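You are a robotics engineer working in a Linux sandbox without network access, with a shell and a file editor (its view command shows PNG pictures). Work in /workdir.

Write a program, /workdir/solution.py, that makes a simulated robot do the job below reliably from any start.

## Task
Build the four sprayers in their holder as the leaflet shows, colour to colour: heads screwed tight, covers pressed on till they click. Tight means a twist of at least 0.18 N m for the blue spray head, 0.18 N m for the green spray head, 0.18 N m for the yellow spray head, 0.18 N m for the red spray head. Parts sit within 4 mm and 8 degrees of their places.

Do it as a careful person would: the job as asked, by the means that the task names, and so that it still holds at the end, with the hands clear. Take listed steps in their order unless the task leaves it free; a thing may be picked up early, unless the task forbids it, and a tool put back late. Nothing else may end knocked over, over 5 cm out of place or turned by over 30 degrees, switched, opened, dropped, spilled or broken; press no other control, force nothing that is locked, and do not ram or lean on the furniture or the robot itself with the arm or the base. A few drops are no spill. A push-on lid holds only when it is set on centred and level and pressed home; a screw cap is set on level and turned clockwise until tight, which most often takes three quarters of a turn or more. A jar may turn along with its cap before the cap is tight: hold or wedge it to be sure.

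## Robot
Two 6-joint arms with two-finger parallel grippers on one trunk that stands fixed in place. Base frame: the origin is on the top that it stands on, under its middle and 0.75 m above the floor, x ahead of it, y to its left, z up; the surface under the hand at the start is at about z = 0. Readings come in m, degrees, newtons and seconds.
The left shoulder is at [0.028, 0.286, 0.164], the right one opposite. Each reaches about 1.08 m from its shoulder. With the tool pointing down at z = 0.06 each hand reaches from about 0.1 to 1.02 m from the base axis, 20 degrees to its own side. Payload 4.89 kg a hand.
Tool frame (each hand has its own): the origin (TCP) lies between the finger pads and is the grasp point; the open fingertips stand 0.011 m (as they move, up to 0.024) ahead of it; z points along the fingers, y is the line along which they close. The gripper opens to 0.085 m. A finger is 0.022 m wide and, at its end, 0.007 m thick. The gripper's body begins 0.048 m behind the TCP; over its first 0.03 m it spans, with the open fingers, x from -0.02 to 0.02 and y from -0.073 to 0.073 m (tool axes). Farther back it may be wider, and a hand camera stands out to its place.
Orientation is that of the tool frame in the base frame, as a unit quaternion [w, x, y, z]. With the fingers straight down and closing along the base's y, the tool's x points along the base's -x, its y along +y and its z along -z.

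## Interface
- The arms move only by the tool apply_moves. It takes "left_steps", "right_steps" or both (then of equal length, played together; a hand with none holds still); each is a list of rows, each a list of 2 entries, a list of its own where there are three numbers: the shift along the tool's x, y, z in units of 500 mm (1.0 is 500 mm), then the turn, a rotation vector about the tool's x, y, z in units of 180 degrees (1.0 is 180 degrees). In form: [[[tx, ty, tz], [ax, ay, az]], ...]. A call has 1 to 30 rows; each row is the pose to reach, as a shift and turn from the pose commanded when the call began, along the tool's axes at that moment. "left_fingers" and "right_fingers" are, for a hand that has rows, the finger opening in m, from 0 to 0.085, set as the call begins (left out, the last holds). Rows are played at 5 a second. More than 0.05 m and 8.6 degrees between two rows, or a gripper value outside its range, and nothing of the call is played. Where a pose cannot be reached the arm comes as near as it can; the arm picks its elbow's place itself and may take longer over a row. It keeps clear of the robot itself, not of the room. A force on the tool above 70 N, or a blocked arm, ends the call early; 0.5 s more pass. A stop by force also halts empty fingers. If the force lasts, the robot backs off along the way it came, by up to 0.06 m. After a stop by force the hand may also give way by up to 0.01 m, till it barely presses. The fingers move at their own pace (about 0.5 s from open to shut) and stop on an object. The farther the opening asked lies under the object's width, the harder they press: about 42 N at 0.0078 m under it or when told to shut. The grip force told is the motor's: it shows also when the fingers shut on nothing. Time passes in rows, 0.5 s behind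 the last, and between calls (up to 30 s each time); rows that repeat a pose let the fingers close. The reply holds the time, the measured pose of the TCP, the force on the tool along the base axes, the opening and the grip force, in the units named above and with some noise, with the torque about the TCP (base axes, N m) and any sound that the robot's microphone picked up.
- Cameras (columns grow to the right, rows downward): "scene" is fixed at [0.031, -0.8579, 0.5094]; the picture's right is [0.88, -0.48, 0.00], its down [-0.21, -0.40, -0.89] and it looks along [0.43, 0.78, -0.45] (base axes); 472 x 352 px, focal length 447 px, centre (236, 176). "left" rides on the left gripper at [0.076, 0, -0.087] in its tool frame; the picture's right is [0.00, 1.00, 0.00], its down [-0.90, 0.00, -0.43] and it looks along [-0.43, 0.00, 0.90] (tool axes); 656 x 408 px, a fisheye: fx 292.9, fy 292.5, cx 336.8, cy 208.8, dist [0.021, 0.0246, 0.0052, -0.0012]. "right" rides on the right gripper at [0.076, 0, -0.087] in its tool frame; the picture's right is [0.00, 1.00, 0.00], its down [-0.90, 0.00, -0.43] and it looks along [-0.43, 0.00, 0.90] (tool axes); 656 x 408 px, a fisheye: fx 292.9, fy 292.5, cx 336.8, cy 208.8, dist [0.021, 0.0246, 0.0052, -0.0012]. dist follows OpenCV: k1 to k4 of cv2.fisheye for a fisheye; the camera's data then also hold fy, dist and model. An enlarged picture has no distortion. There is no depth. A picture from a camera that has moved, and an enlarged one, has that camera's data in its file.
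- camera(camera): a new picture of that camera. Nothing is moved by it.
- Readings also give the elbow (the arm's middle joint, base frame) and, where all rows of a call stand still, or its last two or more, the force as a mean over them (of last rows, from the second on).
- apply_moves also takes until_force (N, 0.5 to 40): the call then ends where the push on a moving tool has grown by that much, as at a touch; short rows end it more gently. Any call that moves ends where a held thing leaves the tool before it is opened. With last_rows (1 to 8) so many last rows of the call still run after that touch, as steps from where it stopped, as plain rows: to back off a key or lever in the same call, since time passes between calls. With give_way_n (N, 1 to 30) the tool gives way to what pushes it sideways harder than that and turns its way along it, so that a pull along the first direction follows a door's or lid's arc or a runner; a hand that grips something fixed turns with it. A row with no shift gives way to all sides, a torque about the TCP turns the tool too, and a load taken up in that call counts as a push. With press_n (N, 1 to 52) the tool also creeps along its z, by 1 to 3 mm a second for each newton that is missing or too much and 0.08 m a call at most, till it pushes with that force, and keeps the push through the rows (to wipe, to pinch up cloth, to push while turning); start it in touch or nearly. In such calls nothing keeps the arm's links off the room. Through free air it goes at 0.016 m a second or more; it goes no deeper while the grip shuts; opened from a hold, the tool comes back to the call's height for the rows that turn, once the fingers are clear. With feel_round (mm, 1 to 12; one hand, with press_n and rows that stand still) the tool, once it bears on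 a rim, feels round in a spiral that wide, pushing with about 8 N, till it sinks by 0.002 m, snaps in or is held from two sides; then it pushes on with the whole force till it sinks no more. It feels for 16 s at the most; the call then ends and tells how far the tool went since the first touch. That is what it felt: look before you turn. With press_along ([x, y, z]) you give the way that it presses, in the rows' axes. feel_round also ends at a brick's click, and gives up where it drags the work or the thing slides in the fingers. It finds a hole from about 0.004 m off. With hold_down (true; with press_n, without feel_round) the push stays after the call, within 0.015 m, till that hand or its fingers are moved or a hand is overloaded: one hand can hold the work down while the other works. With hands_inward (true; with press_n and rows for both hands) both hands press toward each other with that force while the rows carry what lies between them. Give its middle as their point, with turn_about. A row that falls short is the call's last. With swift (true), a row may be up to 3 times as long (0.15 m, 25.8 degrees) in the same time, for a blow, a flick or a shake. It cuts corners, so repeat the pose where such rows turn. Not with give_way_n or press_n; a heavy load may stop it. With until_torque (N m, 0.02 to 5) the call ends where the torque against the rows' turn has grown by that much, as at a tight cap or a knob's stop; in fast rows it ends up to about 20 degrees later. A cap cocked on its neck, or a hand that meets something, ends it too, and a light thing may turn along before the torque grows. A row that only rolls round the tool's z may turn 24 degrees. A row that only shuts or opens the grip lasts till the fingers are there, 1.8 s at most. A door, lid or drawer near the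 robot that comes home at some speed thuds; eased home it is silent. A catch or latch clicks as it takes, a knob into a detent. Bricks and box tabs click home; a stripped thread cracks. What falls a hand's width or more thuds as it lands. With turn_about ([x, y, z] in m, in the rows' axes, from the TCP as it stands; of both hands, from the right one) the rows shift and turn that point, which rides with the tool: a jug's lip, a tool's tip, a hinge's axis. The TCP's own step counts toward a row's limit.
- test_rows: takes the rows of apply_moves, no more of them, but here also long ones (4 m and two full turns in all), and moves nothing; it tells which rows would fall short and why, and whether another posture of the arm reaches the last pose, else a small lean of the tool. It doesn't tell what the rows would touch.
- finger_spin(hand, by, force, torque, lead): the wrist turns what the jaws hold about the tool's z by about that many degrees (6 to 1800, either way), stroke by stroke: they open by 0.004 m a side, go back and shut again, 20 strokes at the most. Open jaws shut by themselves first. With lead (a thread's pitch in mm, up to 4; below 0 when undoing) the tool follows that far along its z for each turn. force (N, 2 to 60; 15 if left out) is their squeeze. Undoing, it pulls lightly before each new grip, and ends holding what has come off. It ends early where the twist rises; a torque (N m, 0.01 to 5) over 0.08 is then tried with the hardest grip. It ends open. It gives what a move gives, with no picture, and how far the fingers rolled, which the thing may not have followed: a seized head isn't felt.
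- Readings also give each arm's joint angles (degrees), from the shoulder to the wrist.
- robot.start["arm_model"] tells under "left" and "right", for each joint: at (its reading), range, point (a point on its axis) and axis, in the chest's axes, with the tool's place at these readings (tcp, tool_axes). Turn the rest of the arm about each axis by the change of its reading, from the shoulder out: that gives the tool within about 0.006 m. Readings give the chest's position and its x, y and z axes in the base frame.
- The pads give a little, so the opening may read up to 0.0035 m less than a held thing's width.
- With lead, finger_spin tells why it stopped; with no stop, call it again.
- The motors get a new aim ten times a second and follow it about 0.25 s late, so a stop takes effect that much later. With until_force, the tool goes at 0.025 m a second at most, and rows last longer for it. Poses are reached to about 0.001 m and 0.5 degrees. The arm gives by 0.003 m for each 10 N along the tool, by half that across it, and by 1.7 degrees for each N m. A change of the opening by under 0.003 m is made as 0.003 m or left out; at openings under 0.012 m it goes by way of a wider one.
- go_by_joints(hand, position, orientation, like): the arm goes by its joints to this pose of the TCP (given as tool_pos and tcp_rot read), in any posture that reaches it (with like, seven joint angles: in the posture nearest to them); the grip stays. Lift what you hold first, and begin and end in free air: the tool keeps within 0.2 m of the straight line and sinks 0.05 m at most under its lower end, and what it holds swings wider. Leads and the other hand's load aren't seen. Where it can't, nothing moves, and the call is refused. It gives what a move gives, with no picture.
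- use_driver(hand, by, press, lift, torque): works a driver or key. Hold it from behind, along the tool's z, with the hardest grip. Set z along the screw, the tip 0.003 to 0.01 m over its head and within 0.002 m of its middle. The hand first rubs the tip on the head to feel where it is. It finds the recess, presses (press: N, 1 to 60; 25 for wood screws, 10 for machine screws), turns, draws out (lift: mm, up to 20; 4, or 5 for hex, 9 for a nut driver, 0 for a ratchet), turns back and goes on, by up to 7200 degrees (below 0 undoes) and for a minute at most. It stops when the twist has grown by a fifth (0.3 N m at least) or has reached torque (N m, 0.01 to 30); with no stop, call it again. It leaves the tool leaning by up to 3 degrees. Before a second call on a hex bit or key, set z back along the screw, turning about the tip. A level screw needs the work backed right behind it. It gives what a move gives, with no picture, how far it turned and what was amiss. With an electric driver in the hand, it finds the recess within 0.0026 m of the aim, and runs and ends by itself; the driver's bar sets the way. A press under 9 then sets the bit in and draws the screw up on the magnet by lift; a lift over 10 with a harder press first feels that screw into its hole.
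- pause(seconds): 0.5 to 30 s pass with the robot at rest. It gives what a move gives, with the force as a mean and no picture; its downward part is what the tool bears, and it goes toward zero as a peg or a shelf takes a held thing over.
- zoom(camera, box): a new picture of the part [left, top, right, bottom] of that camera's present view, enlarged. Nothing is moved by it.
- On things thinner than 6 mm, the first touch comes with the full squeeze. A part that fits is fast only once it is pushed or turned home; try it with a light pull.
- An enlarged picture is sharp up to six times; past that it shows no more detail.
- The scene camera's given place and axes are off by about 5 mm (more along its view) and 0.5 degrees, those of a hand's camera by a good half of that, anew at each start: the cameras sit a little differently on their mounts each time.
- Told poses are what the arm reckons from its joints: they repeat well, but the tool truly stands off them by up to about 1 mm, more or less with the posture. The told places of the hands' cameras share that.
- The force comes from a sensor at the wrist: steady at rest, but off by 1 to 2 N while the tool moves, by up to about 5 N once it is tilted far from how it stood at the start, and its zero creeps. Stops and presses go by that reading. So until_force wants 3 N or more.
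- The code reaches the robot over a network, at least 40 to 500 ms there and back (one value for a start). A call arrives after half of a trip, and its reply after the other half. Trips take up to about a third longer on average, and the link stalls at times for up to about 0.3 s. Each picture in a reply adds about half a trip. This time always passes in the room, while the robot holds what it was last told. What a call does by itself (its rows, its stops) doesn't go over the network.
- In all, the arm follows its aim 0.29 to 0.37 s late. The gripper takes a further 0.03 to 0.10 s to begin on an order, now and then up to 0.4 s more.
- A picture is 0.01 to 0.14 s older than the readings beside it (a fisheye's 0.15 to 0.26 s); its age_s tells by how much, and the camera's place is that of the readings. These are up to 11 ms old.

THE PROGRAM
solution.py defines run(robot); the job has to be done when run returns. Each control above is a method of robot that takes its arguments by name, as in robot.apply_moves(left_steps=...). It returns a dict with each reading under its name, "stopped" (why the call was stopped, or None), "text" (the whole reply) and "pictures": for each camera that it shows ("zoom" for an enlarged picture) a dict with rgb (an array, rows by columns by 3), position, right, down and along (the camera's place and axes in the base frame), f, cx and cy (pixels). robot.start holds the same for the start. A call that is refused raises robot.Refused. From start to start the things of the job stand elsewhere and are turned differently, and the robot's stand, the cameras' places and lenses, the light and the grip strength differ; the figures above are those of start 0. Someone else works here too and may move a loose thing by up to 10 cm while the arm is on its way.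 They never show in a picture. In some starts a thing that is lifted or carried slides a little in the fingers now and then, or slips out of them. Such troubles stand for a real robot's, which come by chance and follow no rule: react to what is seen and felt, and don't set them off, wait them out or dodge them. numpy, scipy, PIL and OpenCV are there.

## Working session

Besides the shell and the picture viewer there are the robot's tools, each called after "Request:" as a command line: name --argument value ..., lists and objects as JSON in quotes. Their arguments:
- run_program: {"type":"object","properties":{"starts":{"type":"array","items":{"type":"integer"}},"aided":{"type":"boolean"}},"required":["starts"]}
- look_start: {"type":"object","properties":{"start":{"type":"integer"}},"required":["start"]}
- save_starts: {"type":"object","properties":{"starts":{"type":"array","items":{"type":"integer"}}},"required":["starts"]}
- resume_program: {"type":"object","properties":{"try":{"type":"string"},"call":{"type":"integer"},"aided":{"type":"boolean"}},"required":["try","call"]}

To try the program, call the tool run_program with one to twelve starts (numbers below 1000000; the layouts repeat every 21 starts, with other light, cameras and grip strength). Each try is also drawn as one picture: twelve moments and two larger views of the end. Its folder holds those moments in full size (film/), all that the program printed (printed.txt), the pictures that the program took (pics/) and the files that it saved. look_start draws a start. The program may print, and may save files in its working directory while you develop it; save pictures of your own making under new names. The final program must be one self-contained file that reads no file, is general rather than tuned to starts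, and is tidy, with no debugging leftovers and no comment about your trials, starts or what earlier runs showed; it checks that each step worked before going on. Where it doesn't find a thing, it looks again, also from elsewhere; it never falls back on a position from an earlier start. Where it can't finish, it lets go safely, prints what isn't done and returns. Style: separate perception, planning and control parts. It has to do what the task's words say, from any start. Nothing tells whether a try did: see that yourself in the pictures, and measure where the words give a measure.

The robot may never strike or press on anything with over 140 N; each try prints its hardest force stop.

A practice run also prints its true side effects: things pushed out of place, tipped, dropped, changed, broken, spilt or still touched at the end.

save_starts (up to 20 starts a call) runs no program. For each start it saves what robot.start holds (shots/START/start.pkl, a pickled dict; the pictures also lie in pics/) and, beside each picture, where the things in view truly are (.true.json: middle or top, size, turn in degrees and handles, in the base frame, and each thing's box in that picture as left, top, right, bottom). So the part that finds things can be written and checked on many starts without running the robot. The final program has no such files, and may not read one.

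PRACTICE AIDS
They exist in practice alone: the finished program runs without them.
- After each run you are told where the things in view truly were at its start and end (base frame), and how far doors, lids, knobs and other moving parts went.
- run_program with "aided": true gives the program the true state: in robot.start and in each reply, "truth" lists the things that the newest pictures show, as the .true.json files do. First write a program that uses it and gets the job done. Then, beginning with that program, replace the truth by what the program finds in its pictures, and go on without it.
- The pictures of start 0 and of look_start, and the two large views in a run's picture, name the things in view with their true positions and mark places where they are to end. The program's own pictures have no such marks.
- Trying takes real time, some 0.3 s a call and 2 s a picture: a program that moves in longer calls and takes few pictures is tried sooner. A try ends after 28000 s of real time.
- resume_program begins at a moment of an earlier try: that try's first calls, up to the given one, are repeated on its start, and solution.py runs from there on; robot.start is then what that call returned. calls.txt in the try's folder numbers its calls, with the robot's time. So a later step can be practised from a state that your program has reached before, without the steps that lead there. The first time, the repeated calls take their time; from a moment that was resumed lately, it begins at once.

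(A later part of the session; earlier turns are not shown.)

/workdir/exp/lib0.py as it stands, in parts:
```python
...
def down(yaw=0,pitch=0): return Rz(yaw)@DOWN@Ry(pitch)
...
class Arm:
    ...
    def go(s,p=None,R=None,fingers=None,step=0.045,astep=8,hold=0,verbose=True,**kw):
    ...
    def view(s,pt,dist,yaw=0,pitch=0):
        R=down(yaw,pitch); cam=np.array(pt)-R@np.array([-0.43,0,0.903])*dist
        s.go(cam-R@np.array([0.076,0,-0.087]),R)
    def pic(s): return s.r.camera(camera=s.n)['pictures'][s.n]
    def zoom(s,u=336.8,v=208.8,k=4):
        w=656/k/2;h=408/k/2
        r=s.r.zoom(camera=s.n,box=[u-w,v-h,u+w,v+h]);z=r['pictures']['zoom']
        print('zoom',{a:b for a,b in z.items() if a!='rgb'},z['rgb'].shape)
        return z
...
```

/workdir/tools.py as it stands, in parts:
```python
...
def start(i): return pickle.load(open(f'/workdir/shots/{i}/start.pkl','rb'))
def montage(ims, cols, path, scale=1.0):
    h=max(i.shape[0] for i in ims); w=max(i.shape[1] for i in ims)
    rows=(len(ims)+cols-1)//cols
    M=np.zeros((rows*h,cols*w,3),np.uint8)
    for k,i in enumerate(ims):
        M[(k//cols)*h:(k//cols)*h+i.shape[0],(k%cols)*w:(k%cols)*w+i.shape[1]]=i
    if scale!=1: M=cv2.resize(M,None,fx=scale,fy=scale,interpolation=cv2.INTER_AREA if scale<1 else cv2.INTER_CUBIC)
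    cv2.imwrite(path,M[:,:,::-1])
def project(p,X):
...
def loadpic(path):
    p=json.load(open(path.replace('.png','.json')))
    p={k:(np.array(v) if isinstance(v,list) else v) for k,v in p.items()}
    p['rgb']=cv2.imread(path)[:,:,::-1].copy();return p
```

Request:
run_program --starts '[4,15,18]'

```text
start 4: the program ran to its end; ended at 0 s after 4 calls; force stops 0; side effects: none; picture: runs/006_start4/film.png
truly, at the start (base frame, m): blue label bottle middle [0.446, -0.218, 0.073], turned -88.0 degrees; blue neck ring middle [0.099, 0.035, 0.006], turned 131.0 degrees; dip tube middle [0.267, -0.33, 0.083], turned -90.0 degrees; green label bottle middle [0.46, -0.068, 0.073], turned 92.0 degrees; green neck ring middle [0.165, -0.29, 0.006], turned -61.0 degrees; dip tube middle [0.336, -0.33, 0.083], turned -90.0 degrees; yellow label bottle middle [0.352, -0.429, 0.073], turned 77.0 degrees; yellow neck ring middle [0.162, -0.222, 0.006], turned 91.0 degrees; dip tube middle [0.403, -0.33, 0.083], turned -90.0 degrees; red label bottle middle [0.566, -0.299, 0.073], turned 161.0 degrees; red neck ring middle [0.235, -0.061, 0.006], turned -123.0 degrees; dip tube middle [0.472, -0.331, 0.083], turned -90.0 degrees; blue spray head middle [0.531, 0.401, 0.029], turned 12.0 degrees; blue pump cover middle [0.252, 0.051, 0.008], turned 33.0 degrees; green spray head middle [0.185, 0.282, 0.015], turned 99.0 degrees; green pump cover middle [0.435, 0.052, 0.008], turned 88.0 degrees
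truly, at the end (base frame, m): blue label bottle middle [0.446, -0.218, 0.073], turned -88.0 degrees; blue neck ring middle [0.099, 0.035, 0.006], turned 131.0 degrees; dip tube middle [0.267, -0.33, 0.083], turned -90.0 degrees; green label bottle middle [0.46, -0.068, 0.073], turned 92.0 degrees; green neck ring middle [0.165, -0.29, 0.006], turned -61.0 degrees; dip tube middle [0.336, -0.33, 0.083], turned -90.0 degrees; yellow label bottle middle [0.352, -0.429, 0.073], turned 77.0 degrees; yellow neck ring middle [0.162, -0.222, 0.006], turned 91.0 degrees; dip tube middle [0.403, -0.33, 0.083], turned -90.0 degrees; red label bottle middle [0.566, -0.299, 0.073], turned 161.0 degrees; red neck ring middle [0.235, -0.061, 0.006], turned -123.0 degrees; dip tube middle [0.472, -0.331, 0.083], turned -90.0 degrees; blue spray head middle [0.531, 0.401, 0.029], turned 12.0 degrees; blue pump cover middle [0.252, 0.051, 0.008], turned 33.0 degrees; green spray head middle [0.185, 0.282, 0.015], turned 99.0 degrees; green pump cover middle [0.435, 0.052, 0.008], turned 88.0 degrees

start 15: the program ran to its end; ended at 2 s after 4 calls; force stops 0; side effects: none; picture: runs/006_start15/film.png
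truly, at the start (base frame, m): blue label bottle middle [0.325, -0.247, 0.073], turned -140.0 degrees; blue neck ring middle [0.318, -0.169, 0.006], turned 96.0 degrees; dip tube middle [0.167, -0.33, 0.083], turned -90.0 degrees; green label bottle middle [0.354, 0.139, 0.073], turned 8.0 degrees; green neck ring middle [0.254, -0.41, 0.006], turned 146.0 degrees; dip tube middle [0.236, -0.33, 0.083], turned -90.0 degrees; yellow label bottle middle [0.346, -0.009, 0.073], turned 53.0 degrees; yellow neck ring middle [0.118, -0.031, 0.006], turned 22.0 degrees; dip tube middle [0.303, -0.33, 0.083], turned -90.0 degrees; red label bottle middle [0.352, -0.096, 0.073], turned 142.0 degrees; red neck ring middle [0.324, -0.41, 0.006], turned 98.0 degrees; dip tube middle [0.372, -0.33, 0.083], turned -90.0 degrees; blue spray head middle [0.205, 0.423, 0.029], turned 62.0 degrees; blue pump cover middle [-0.019, 0.223, 0.008], turned -119.0 degrees; green spray head middle [0.176, 0.212, 0.03], turned 165.0 degrees; green pump cover middle [0.364, 0.227, 0.008], turned 138.0 degrees
truly, at the end (base frame, m): blue label bottle middle [0.325, -0.247, 0.073], turned -140.0 degrees; blue neck ring middle [0.318, -0.169, 0.006], turned 96.0 degrees; dip tube middle [0.167, -0.33, 0.083], turned -90.0 degrees; green label bottle middle [0.354, 0.139, 0.073], turned 8.0 degrees; green neck ring middle [0.254, -0.41, 0.006], turned 146.0 degrees; dip tube middle [0.236, -0.33, 0.083], turned -90.0 degrees; yellow label bottle middle [0.346, -0.009, 0.073], turned 53.0 degrees; yellow neck ring middle [0.118, -0.031, 0.006], turned 22.0 degrees; dip tube middle [0.303, -0.33, 0.083], turned -90.0 degrees; red label bottle middle [0.352, -0.096, 0.073], turned 142.0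 degrees; red neck ring middle [0.324, -0.41, 0.006], turned 98.0 degrees; dip tube middle [0.372, -0.33, 0.083], turned -90.0 degrees; blue spray head middle [0.205, 0.423, 0.029], turned 62.0 degrees; blue pump cover middle [-0.019, 0.223, 0.008], turned -119.0 degrees; green spray head middle [0.176, 0.212, 0.03], turned 165.0 degrees; green pump cover middle [0.364, 0.227, 0.008], turned 138.0 degrees

start 18: the program ran to its end; ended at 1 s after 4 calls; force stops 0; side effects: none; picture: runs/006_start18/film.png
truly, at the start (base frame, m): blue label bottle middle [0.418, -0.046, 0.073], turned 124.0 degrees; blue neck ring middle [0.268, 0.04, 0.006], turned -135.0 degrees; dip tube middle [0.267, -0.33, 0.083], turned -90.0 degrees; green label bottle middle [0.458, 0.11, 0.073], turned 53.0 degrees; green neck ring middle [0.165, -0.339, 0.006], turned 13.0 degrees; dip tube middle [0.335, -0.33, 0.083], turned -93.0 degrees; yellow label bottle middle [0.583, -0.37, 0.073], turned 162.0 degrees; yellow neck ring middle [0.198, -0.272, 0.006], turned -158.0 degrees; dip tube middle [0.403, -0.33, 0.083], turned -90.0 degrees; red label bottle middle [0.245, -0.151, 0.073], turned -99.0 degrees; red neck ring middle [0.151, -0.166, 0.006], turned 35.0 degrees; dip tube middle [0.472, -0.331, 0.083], turned -90.0 degrees; blue spray head middle [0.43, 0.2, 0.029], turned -157.0 degrees; blue pump cover middle [0.253, 0.104, 0.008], turned 5.0 degrees; green pump cover middle [0.283, 0.419, 0.008], turned 75.0 degrees; yellow spray head middle [0.17, 0.241, 0.029], turned -41.0 degrees
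truly, at the end (base frame, m): blue label bottle middle [0.418, -0.046, 0.073], turned 124.0 degrees; blue neck ring middle [0.268, 0.04, 0.006], turned -135.0 degrees; dip tube middle [0.267, -0.33, 0.083], turned -90.0 degrees; green label bottle middle [0.458, 0.11, 0.073], turned 53.0 degrees; green neck ring middle [0.165, -0.339, 0.006], turned 13.0 degrees; dip tube middle [0.335, -0.33, 0.083], turned -93.0 degrees; yellow label bottle middle [0.583, -0.37, 0.073], turned 162.0 degrees; yellow neck ring middle [0.198, -0.272, 0.006], turned -158.0 degrees; dip tube middle [0.403, -0.33, 0.083], turned -90.0 degrees; red label bottle middle [0.245, -0.151, 0.073], turned -99.0 degrees; red neck ring middle [0.151, -0.166, 0.006], turned 35.0 degrees; dip tube middle [0.472, -0.331, 0.083], turned -90.0 degrees; blue spray head middle [0.43, 0.2, 0.029], turned -157.0 degrees; blue pump cover middle [0.253, 0.104, 0.008], turned 5.0 degrees; green pump cover middle [0.283, 0.419, 0.008], turned 75.0 degrees; yellow spray head middle [0.17, 0.241, 0.029], turned -41.0 degrees
```

```bash
cd /workdir; python3 -c "
from tools import *
fs=sorted(glob.glob('runs/00[678]*/pics/*zoom.png'))
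ims=[]
for f in fs:
    p=loadpic(f);im=(255*(p['rgb']/255.)**0.6).astype(np.uint8)
    for z in np.arange(0,1.2,0.1):
        u=project(p,[0,0,z]);cv2.circle(im,tuple(u.astype(int).tolist()),2,(255,0,255),-1)
    for x in (-0.1,0.1):
      for z in (0,0.1):
        u=project(p,[x,0,z]);cv2.circle(im,tuple(u.astype(int).tolist()),2,(0,255,0),-1)
    ims.append(im)
montage(ims,4,'tmp/a.png',1)"
```

```text
(no output)
```

View /workdir/tmp/a.png

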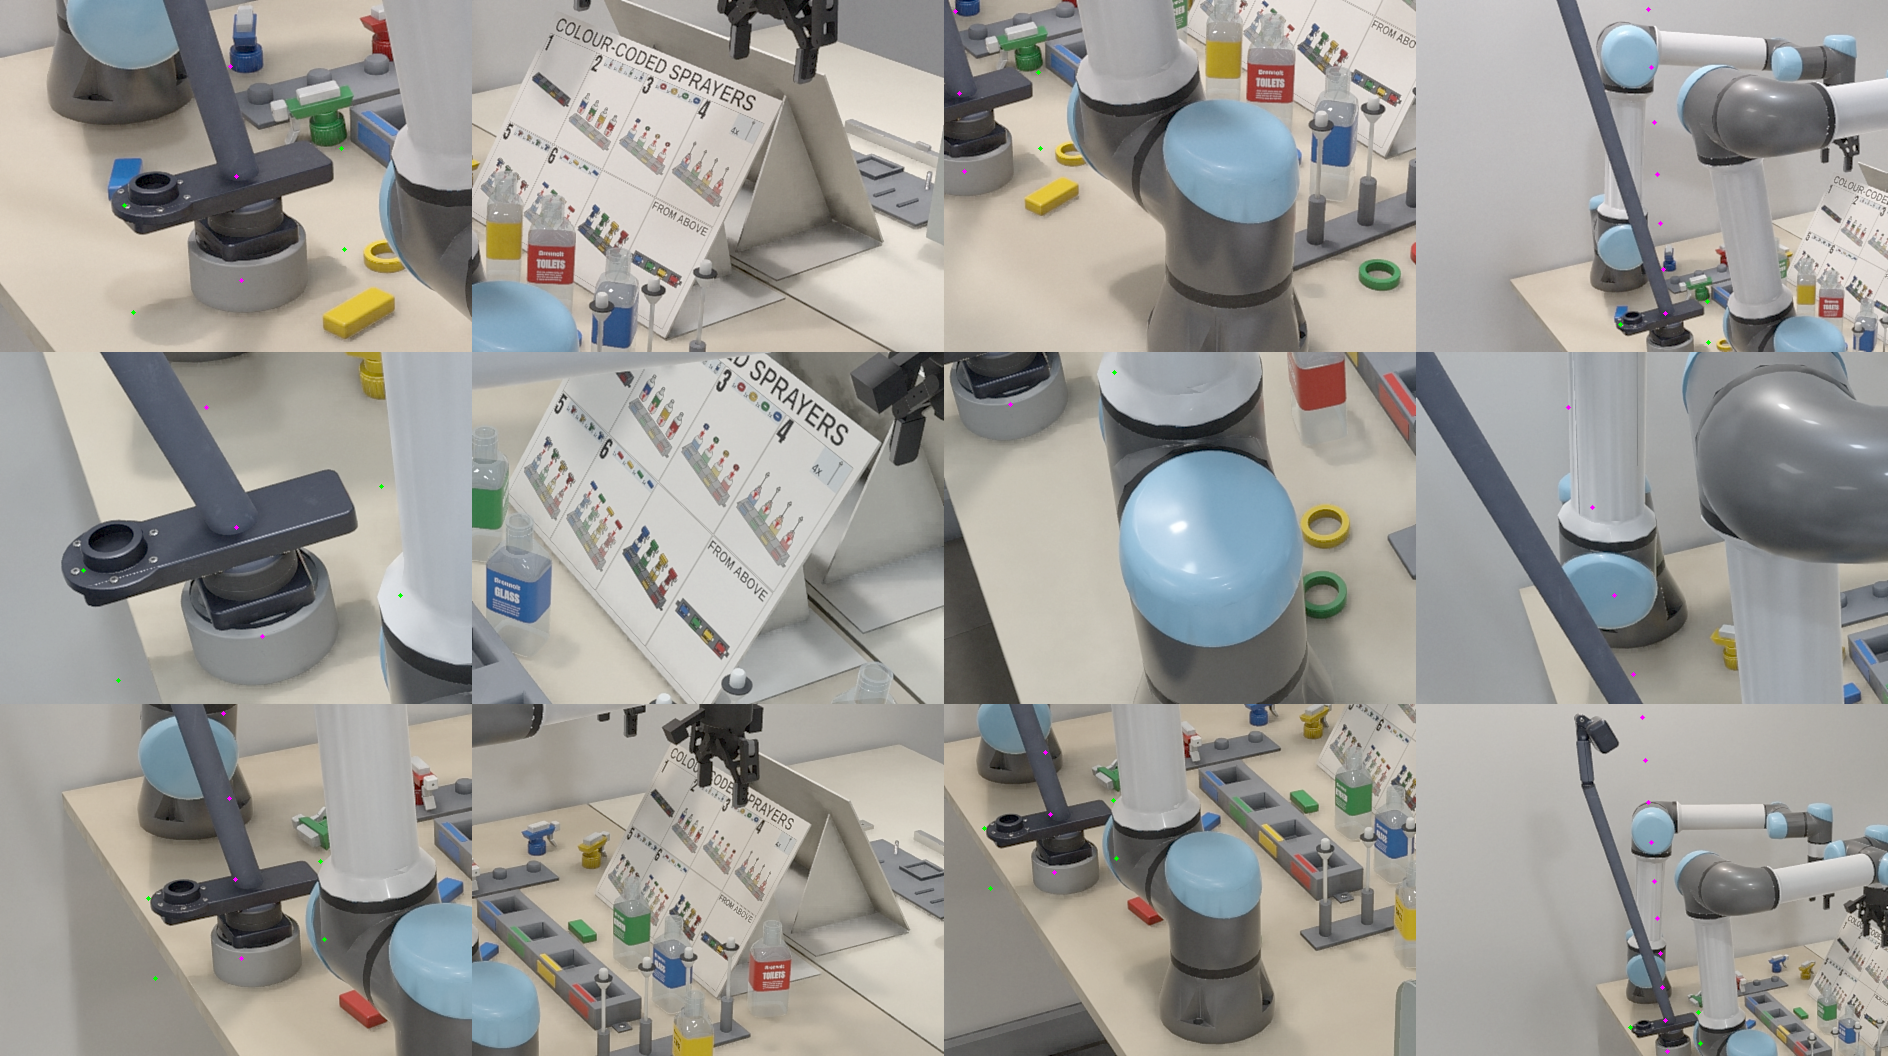

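```bash
cd /workdir; cat > exp/e4.py <<'E'
def run(robot):
    L=Arm(robot,'left');R=Arm(robot,'right')
    L.go([0.55,0.33,0.42])
    c=np.array([0.35,-0.03,0.04])
    for yaw,pitch,d in ((0,25,0.42),(0,0,0.42),(80,25,0.42),(80,0,0.42),(165,25,0.42),(165,0,0.42),(80,10,0.55),(0,10,0.55),(-80,25,0.42),(-80,0,0.42),(0,-15,0.55)):
        R.view(c,d,yaw,pitch); R.zoom_at(c,2); R.zoom_at(c+[0,0.1,0],3.5);R.zoom_at(c-[0,0.1,0],3.5)
    c=np.array([0.37,-0.33,0.08])
    for yaw,pitch,d in ((0,25,0.42),(0,-10,0.5),(80,-20,0.5),(-80,-25,0.45)):
        R.view(c,d,yaw,pitch); R.zoom_at(c,3); R.zoom_at([0.403,-0.33,0.145],6)
    c=np.array([0.62,-0.03,0.1])
    for yaw,pitch,d in ((0,0,0.55),(70,0,0.55)):
        R.view(c,d,yaw,pitch); R.zoom_at(c,1.7); R.pic()
    R.go([0.5,-0.3,0.4],down())
    c=np.array([0.37,0.3,0.01])
    for yaw,pitch,d in ((0,25,0.45),(90,0,0.45)):
        L.view(c,d,yaw,pitch); L.zoom_at(c,3);L.pic()
E
cat exp/lib0.py exp/e4.py > solution.py
```

```text
(no output)
```

Request:
run_program --starts '[18]'

```text
start 18: the program ran to its end; ended at 68 s after 68 calls; force stops 0; side effects: none; picture: runs/007_start18/film.png
truly, at the start (base frame, m): blue label bottle middle [0.418, -0.046, 0.073], turned 124.0 degrees; blue neck ring middle [0.268, 0.04, 0.006], turned -135.0 degrees; dip tube middle [0.267, -0.33, 0.083], turned -90.0 degrees; green label bottle middle [0.458, 0.11, 0.073], turned 53.0 degrees; green neck ring middle [0.165, -0.339, 0.006], turned 13.0 degrees; dip tube middle [0.335, -0.33, 0.083], turned -93.0 degrees; yellow label bottle middle [0.583, -0.37, 0.073], turned 162.0 degrees; yellow neck ring middle [0.198, -0.272, 0.006], turned -158.0 degrees; dip tube middle [0.403, -0.33, 0.083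], turned -90.0 degrees; red label bottle middle [0.245, -0.151, 0.073], turned -99.0 degrees; red neck ring middle [0.151, -0.166, 0.006], turned 35.0 degrees; dip tube middle [0.472, -0.331, 0.083], turned -90.0 degrees; blue spray head middle [0.43, 0.2, 0.029], turned -157.0 degrees; blue pump cover middle [0.253, 0.104, 0.008], turned 5.0 degrees; green pump cover middle [0.283, 0.419, 0.008], turned 75.0 degrees; yellow spray head middle [0.17, 0.241, 0.029], turned -41.0 degrees
truly, at the end (base frame, m): blue label bottle middle [0.418, -0.046, 0.073], turned 124.0 degrees; blue neck ring middle [0.268, 0.04, 0.006], turned -135.0 degrees; dip tube middle [0.267, -0.33, 0.083], turned -90.0 degrees; green label bottle middle [0.458, 0.11, 0.073], turned 53.0 degrees; green neck ring middle [0.165, -0.339, 0.006], turned 13.0 degrees; dip tube middle [0.335, -0.33, 0.083], turned -93.0 degrees; yellow label bottle middle [0.583, -0.37, 0.073], turned 162.0 degrees; yellow neck ring middle [0.198, -0.272, 0.006], turned -158.0 degrees; dip tube middle [0.403, -0.33, 0.083], turned -90.0 degrees; red label bottle middle [0.245, -0.151, 0.073], turned -99.0 degrees; red neck ring middle [0.151, -0.166, 0.006], turned 35.0 degrees; dip tube middle [0.472, -0.331, 0.083], turned -90.0 degrees; blue spray head middle [0.43, 0.2, 0.029], turned -157.0 degrees; blue pump cover middle [0.253, 0.104, 0.008], turned 5.0 degrees; green spray head middle [0.138, 0.045, 0.029], turned -99.0 degrees; green pump cover middle [0.283, 0.419, 0.008], turned 75.0 degrees
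: array([0.9847, 0.174 , 0.0028]), 'down': array([ 0.1089, -0.6289,  0.7698]), 'along': array([ 0.1356, -0.7578, -0.6383]), 'f': 1697.5, 'cx': 194.0, 'cy': 98.0, 'age_s': 0.216} (656, 656, 3)
 right t 54.2 p [ 0.4591 -0.0297  0.5093] err [-0.4   0.3  -0.35] rerr [-0.11 -0.11 -0.  ] F [ 0.5  0.  -0.1] T [ 0.01  0.07 -0.01] w 0.0853 0.0 q [30.5 12.1  0.  51.9 64.1 90.1 30.5] None ["right joints allow a turn about the tool's z of: [140.0, -200.0]"] []
zoom {'position': array([ 0.3824, -0.0301,  0.5964]), 'right': array([ 0.0023,  1.    , -0.0002]), 'down': array([ 0.9015, -0.0019,  0.4329]), 'along': array([ 0.4329, -0.0012, -0.9015]), 'f': 406.5, 'cx': 327.3, 'cy': 328.2, 'age_s': 0.196} (656, 656, 3)
 right t 57.7 p [ 0.565  -0.1806  0.5097] err [-0.1058  0.2207  0.05  ] rerr [0.28 0.2  0.05] F [0.3 0.2 0.5] T [-0.05  0.05  0.  ] w 0.0853 0.1 q [ 11.3  12.3   0.   51.5  63.7  89.7 -58.7] None ["right joints allow a turn about the tool's z of: [230.0, -110.0]"] []
zoom {'position': array([ 0.5389, -0.2537,  0.5966]), 'right': array([-0.939 ,  0.3437,  0.0034]), 'down': array([0.311 , 0.8456, 0.4339]), 'along': array([ 0.1463,  0.4084, -0.901 ]), 'f': 406.3, 'cx': 330.6, 'cy': 329.6, 'age_s': 0.193} (656, 656, 3)
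 right t 61.1 p [ 0.4999 -0.2998  0.3995] err [-0.1  0.2 -0.5] rerr [ 0.46 -0.11 -0.23] F [ 0.5 -0.2  0.6] T [0.03 0.07 0.01] w 0.0853 0.0 q [-2.  -7.2  0.  89.  82.  89.6 -1.8] None ["right joints allow a turn about the tool's z of: [170.0, -170.0]"] []
 left t 62.8 p [0.3985 0.3008 0.3493] err [0.028 0.8   0.213] rerr [-0.14 -0.18 -0.09] F [-0.6  0.2  0.1] T [-0.04 -0.07  0.05] w 0.0853 0.1 q [-2.  -6.3  0.  92.7 61.6 90.7 -1.9] None ["left joints allow a turn about the tool's z of: [170.0, -170.0]"] []
zoom {'position': array([0.3651, 0.3006, 0.46  ]), 'right': array([ 0.0013,  1.    , -0.0022]), 'down': array([ 0.9999, -0.0012,  0.0114]), 'along': array([ 0.0114, -0.0022, -0.9999]), 'f': 825.3, 'cx': 328.0, 'cy': 329.9, 'age_s': 0.168} (656, 656, 3)
 left t 66.8 p [0.3701 0.183  0.3294] err [0.1  0.5  0.05] rerr [ 0.08 -0.24 -0.08] F [0.4 0.6 0.2] T [-0.08  0.06  0.  ] w 0.0853 0.0 q [ 17.5 -17.2   0.  107.1  90.1  90.2 107.3] None ["left joints allow a turn about the tool's z of: [280.0, -60.0]"] []
zoom {'position': array([0.369 , 0.106 , 0.4159]), 'right': array([-1.    ,  0.004 , -0.0065]), 'down': array([0.0007, 0.9017, 0.4322]), 'along': array([ 0.0076,  0.4322, -0.9017]), 'f': 825.8, 'cx': 324.5, 'cy': 329.7, 'age_s': 0.156} (656, 656, 3)
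```

```bash
cd /workdir; cat runs/007*/printed.txt | grep -v "^zoom " | cut -c1-260; python3 -c "
from tools import *
fs=sorted(glob.glob('runs/007*/pics/*zoom.png'))
ims=[cv2.imread(f)[:,:,::-1].copy() for f in fs]
for f,i in zip(fs,ims): cv2.putText(i,os.path.basename(f)[:3],(5,50),0,2,(255,0,255),3)
montage(ims,8,'tmp/a.png',0.37)"
```

```text
 left t 1.8 p [0.5494 0.3299 0.4202] err [-0.6 -0.1  0.2] rerr [-0.23 -0.11  0.  ] F [0.4 0.5 0.4] T [-0.06  0.06 -0.01] w 0.0853 0.0 q [-5.3 -0.8  0.  80.1 79.3 89.8 -5.3] None ["left joints allow a turn about the tool's z of: [170.0, -180.0]"] []
 right t 5.0 p [ 0.3788 -0.0294  0.3493] err [0.0854 0.6    0.2166] rerr [-0.11 -0.18  0.02] F [-0.7  0.1  0. ] T [-0.03 -0.07  0.03] w 0.0853 0.0 q [29.4 10.1  0.  76.5 64.6 78.2 27.1] None ["right joints allow a turn about the tool's z of: [140.0, -200.0]"] 
 right t 7.7 p [ 0.2459 -0.0295  0.3324] err [0.5  0.5  0.14] rerr [ 0.34 -0.11  0.11] F [0.6 0.4 0.5] T [-0.06  0.08  0.01] w 0.0853 0.0 q [ 46.4 -11.1   0.  102.1  91.3  89.9  46.3] None ["right joints allow a turn about the tool's z of: [120.0, -220.0]"] []
 right t 11.9 p [ 0.3551 -0.0014  0.3491] err [0.1138 0.3216 0.0166] rerr [0.1  0.14 0.16] F [-0.3  0.1  0.6] T [-0.03 -0.04  0.02] w 0.0853 0.1 q [ 46.1  14.6   0.   71.   64.5 103.5 -31.5] None ["right joints allow a turn about the tool's z of: [200.0, -140.
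 right t 14.7 p [ 0.3323 -0.1327  0.3322] err [ 0.4636  0.3109 -0.06  ] rerr [0.01 0.16 0.1 ] F [0.1 0.1 0.3] T [-0.03  0.02  0.01] w 0.0853 0.1 q [ 26.7 -16.3   0.  106.   89.6  89.9 -53.4] None ["right joints allow a turn about the tool's z of: [220.0, -120.
 right t 18.9 p [ 0.323  -0.0217  0.3489] err [ 0.7362  0.8681 -0.1834] rerr [-0.04  0.07 -0.19] F [1.1 0.  1.1] T [ 0.02  0.2  -0.02] w 0.0853 0.2 q [  51.7   -7.2    0.   102.3  105.5  112.9 -115.3] None ["right joints allow a turn about the tool's z of: [29
 right t 21.7 p [ 0.4515 -0.0567  0.3324] err [0.4642 0.3725 0.14  ] rerr [-0.01 -0.11 -0.06] F [0.2 0.5 0.1] T [-0.08  0.04  0.  ] w 0.0853 0.0 q [  28.4    3.4    0.    88.6   92.1   90.1 -136.6] None ["right joints allow a turn about the tool's z of: [310.0
 right t 25.8 p [ 0.3352 -0.115   0.4714] err [0.2947 0.6061 0.103 ] rerr [-0.1  -0.06 -0.09] F [0.2 0.3 0.1] T [-0.05  0.05  0.  ] w 0.0853 0.1 q [ 33.4  -5.5   0.   75.5  63.   97.4 -46.1] None ["right joints allow a turn about the tool's z of: [220.0, -120.
 right t 29.8 p [ 0.2635 -0.0293  0.4708] err [ 0.4267  0.7    -0.497 ] rerr [-0.13  0.21 -0.22] F [ 0.1  0.  -0.1] T [0.01 0.02 0.02] w 0.0853 0.1 q [40.9 -3.4  0.  73.4 62.2 83.3 40.6] None ["right joints allow a turn about the tool's z of: [130.0, -210.0]"]
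 right t 34.0 p [ 0.3554 -0.0583  0.3494] err [ 0.4138 -0.0216  0.3166] rerr [ 0.08  0.14 -0.08] F [0.2 0.5 0. ] T [-0.06  0.04  0.02] w 0.0853 0.0 q [ 20.6 -14.5   0.  106.7  97.1  65.4 101.7] None ["right joints allow a turn about the tool's z of: [70.0, -27
 right t 36.8 p [0.3322 0.0731 0.3319] err [ 0.3636  0.0891 -0.36  ] rerr [-0.31 -0.19 -0.1 ] F [0.3 0.  0.6] T [-0.01  0.04  0.01] w 0.0853 0.0 q [ 47.5   7.6   0.   84.   91.5  90.3 127.6] None ["right joints allow a turn about the tool's z of: [40.0, -300.0
 right t 41.0 p [ 0.0899 -0.0292  0.3942] err [0.9563 0.8    0.0489] rerr [ 0.03 -0.17 -0.23] F [1.1 0.3 0.6] T [-0.02  0.17 -0.01] w 0.0853 0.1 q [ 75.  -16.4   0.   99.2  86.9 104.7  74.6] None ["right joints allow a turn about the tool's z of: [100.0, -250.
 right t 44.9 p [ 0.3989 -0.3298  0.3885] err [ 0.1854  0.2    -0.5834] rerr [ 0.34 -0.04 -0.07] F [-0.7  0.4 -0.3] T [-0.09 -0.06  0.04] w 0.0853 0.1 q [-6.  -6.5  0.  87.1 55.7 92.2 -5.5] None ["right joints allow a turn about the tool's z of: [180.0, -170.0
solution.py:47: RuntimeWarning: invalid value encountered in arcsin
  W=p-0.242*z-np.array([0.06,-0.42,0.164]);r=np.hypot(W[0],W[1]);q1=np.arctan2(W[1],W[0])-np.arcsin(0.134/r)
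UNSAFE right [ 0.1698 -0.33    0.4148] [nan nan  0. nan nan nan nan] [nan nan nan] [nan nan nan]
UNSAFE right [ 0.3257 -0.5814  0.375 ] [-36.6261 -24.9235   0.     102.3228  69.3036  88.7296 -80.8503] [-0.0796 -0.3075  0.5494] [ 0.2275 -0.5358  0.6349]
 right t 50.4 p [ 0.3285 -0.0917  0.3193] err [ 0.4281  0.5139 -0.4717] rerr [ 0.   -0.17  0.1 ] F [ 0.7 -0.6  1. ] T [ 0.11  0.09 -0.02] w 0.0853 0.1 q [ 44.1  -1.4   0.   95.   79.2 110.6 126.7] None ["right joints allow a turn about the tool's z of: [40.0, 
 right t 54.2 p [ 0.4591 -0.0297  0.5093] err [-0.4   0.3  -0.35] rerr [-0.11 -0.11 -0.  ] F [ 0.5  0.  -0.1] T [ 0.01  0.07 -0.01] w 0.0853 0.0 q [30.5 12.1  0.  51.9 64.1 90.1 30.5] None ["right joints allow a turn about the tool's z of: [140.0, -200.0]"] []
 right t 57.7 p [ 0.565  -0.1806  0.5097] err [-0.1058  0.2207  0.05  ] rerr [0.28 0.2  0.05] F [0.3 0.2 0.5] T [-0.05  0.05  0.  ] w 0.0853 0.1 q [ 11.3  12.3   0.   51.5  63.7  89.7 -58.7] None ["right joints allow a turn about the tool's z of: [230.0, -110.
 right t 61.1 p [ 0.4999 -0.2998  0.3995] err [-0.1  0.2 -0.5] rerr [ 0.46 -0.11 -0.23] F [ 0.5 -0.2  0.6] T [0.03 0.07 0.01] w 0.0853 0.0 q [-2.  -7.2  0.  89.  82.  89.6 -1.8] None ["right joints allow a turn about the tool's z of: [170.0, -170.0]"] []
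 left t 62.8 p [0.3985 0.3008 0.3493] err [0.028 0.8   0.213] rerr [-0.14 -0.18 -0.09] F [-0.6  0.2  0.1] T [-0.04 -0.07  0.05] w 0.0853 0.1 q [-2.  -6.3  0.  92.7 61.6 90.7 -1.9] None ["left joints allow a turn about the tool's z of: [170.0, -170.0]"] []
 left t 66.8 p [0.3701 0.183  0.3294] err [0.1  0.5  0.05] rerr [ 0.08 -0.24 -0.08] F [0.4 0.6 0.2] T [-0.08  0.06  0.  ] w 0.0853 0.0 q [ 17.5 -17.2   0.  107.1  90.1  90.2 107.3] None ["left joints allow a turn about the tool's z of: [280.0, -60.0]"] []
```

View /workdir/tmp/a.png

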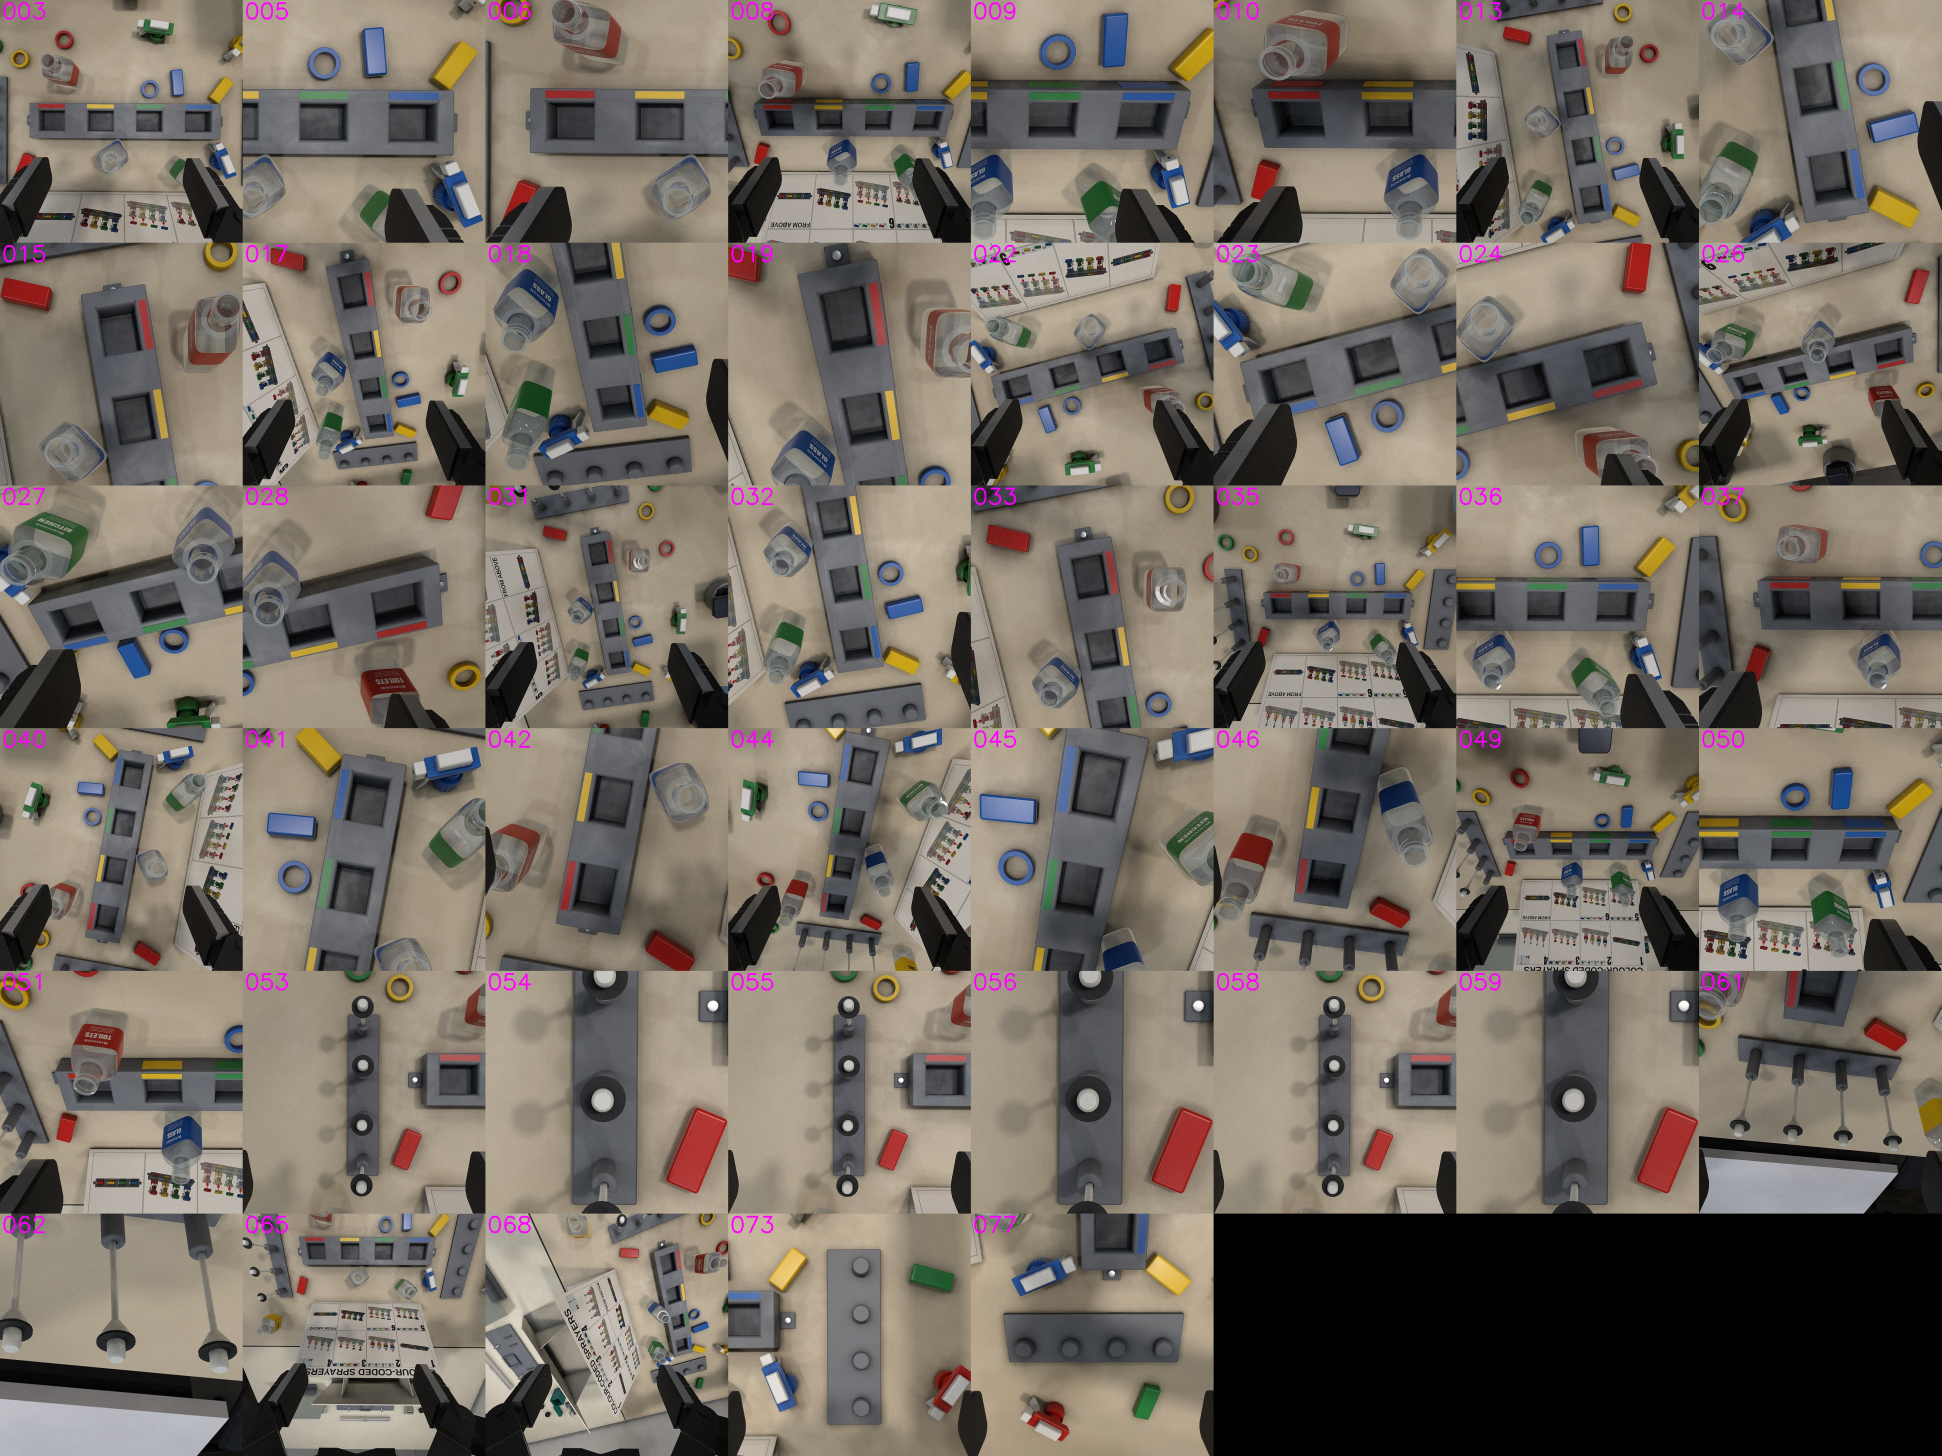

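```bash
cd /workdir; cat >> tools.py <<'E'
def plane_view(p,o,u,v,ur,vr,res,grid=0.01,lab=0.02):
    """picture on the plane o+a*u+b*v; a to the right, b upward"""
    a=np.arange(ur[0],ur[1],res);b=np.arange(vr[1],vr[0],-res)
    X=np.array(o)+a[None,:,None]*np.array(u)+b[:,None,None]*np.array(v)
    uv=project(p,X).astype(np.float32)
    im=cv2.remap(p['rgb'],uv[...,0],uv[...,1],cv2.INTER_CUBIC);ov=im.copy()
    for t in np.arange(np.ceil(ur[0]/grid)*grid,ur[1],grid):
        x=int(round((t-ur[0])/res));cv2.line(ov,(x,0),(x,im.shape[0]),(255,0,255),1)
    for t in np.arange(np.ceil(vr[0]/grid)*grid,vr[1],grid):
        y=int(round((vr[1]-t)/res));cv2.line(ov,(0,y),(im.shape[1],y),(255,0,255),1)
    im=cv2.addWeighted(im,0.75,ov,0.25,0)
    for t in np.arange(np.ceil(ur[0]/lab)*lab,ur[1],lab): cv2.putText(im,'%d'%round(t*1000),(int((t-ur[0])/res),12),0,0.4,(255,0,255))
    for t in np.arange(np.ceil(vr[0]/lab)*lab,vr[1],lab): cv2.putText(im,'%d'%round(t*1000),(0,int((vr[1]-t)/res)),0,0.4,(255,0,255))
    return im
def P(run,n): return loadpic(glob.glob(f'/workdir/runs/{run}*/pics/{n:03d}_*.png')[0])
E
python3 -c "
from tools import *
ims=[plane_view(P('007',n),[0,0,0.04],[0,-1,0],[1,0,0],(-0.2,0.06),(0.29,0.41),0.0003) for n in (5,9,23,50,41,18)]
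montage(ims,2,'tmp/a.png')"
```

```text
(no output)
```

View /workdir/tmp/a.png

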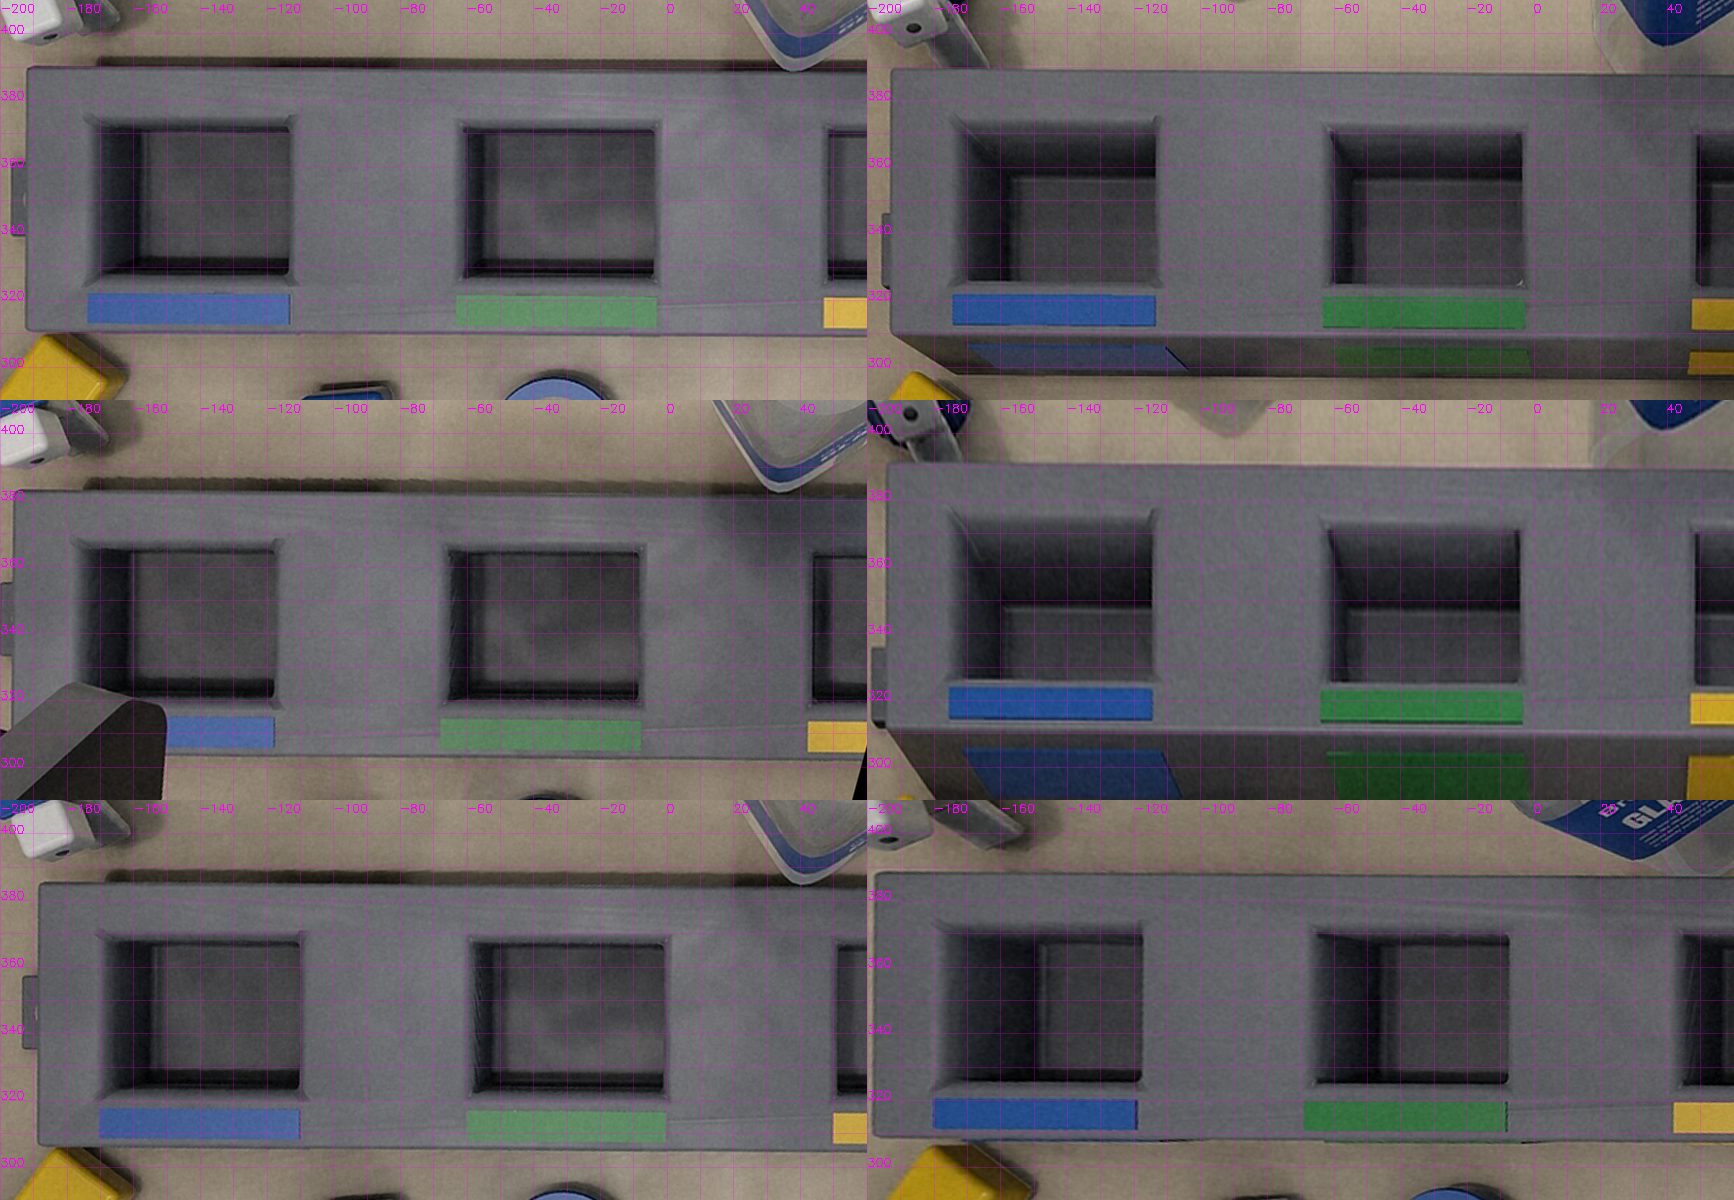

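```bash
cd /workdir; python3 -c "
from tools import *
np.set_printoptions(linewidth=220)
def prof(p,y,x0,x1): print(p['rgb'][y-2:y+3,x0:x1].mean(0).T.astype(int))
p=P('004',37);prof(p,318,170,186);prof(p,318,212,228);prof(p,318,460,476)
p=P('004',17);prof(p,330,124,144);prof(p,330,192,208)
p=P('004',20);prof(p,420,112,140)
ims=[]
for i in range(20):
    s=start(i)
    for h in ('left','right'):
        im=s['pictures'][h]['rgb'];ims.append(im[:230])
montage(ims,5,'tmp/a.png',0.6)
"
```

```text
[[ 71  71  68  67  69  74  88 104 107 112 148 177 177 176 175 176]
 [ 64  63  62  61  61  63  71  81  80  83 117 144 142 140 139 140]
 [ 54  54  52  51  49  43  37  30  17  13  40  60  54  51  50  51]]
[[177 178 179 178 178 181 175 151 135 130 129 122 115 111 111 113]
 [143 143 144 144 143 147 142 122 108 105 105 102  97  95  96  97]
 [ 53  54  54  53  53  58  63  59  59  64  70  72  73  75  78  79]]
[[192 191 191 193 189 163 152 157 156 150 146 143 140 138 138 140]
 [156 157 156 157 153 128 115 121 124 124 126 125 122 120 121 123]
 [ 70  70  70  71  67  39  22  31  50  76  95 101 100  99  99 101]]
[[142 141 141 141 141 142 143 144 121  78  49  46  74 108 128 132 134 134 133 133]
 [122 122 122 122 122 123 124 131 121 101  89  93 114 136 148 147 148 147 146 147]
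 [104 104 103 103 104 103 106 122 130 137 150 163 182 198 202 198 198 198 196 197]]
[[133 133 132 131 128 131 157 195 222 230 230 231 232 237 244 249]
 [137 138 138 137 134 133 156 190 212 218 217 219 220 224 232 239]
 [176 175 175 175 170 164 175 196 210 211 209 210 211 217 224 231]]
[[153 147 143 142 142 144 146 147 147 145 145 139 120  90  61  42  34  32  32  32  35  36  36  38  41  42  44  49]
 [129 125 123 122 122 123 126 127 127 126 127 126 117 102  92  92  97 103 107 108 112 114 116 119 122 123 123 126]
 [108 103 101 101 101 103 105 105 105 104 105 102  90  68  50  43  42  44  47  48  49  51  53  54  56  57  58  61]]
```

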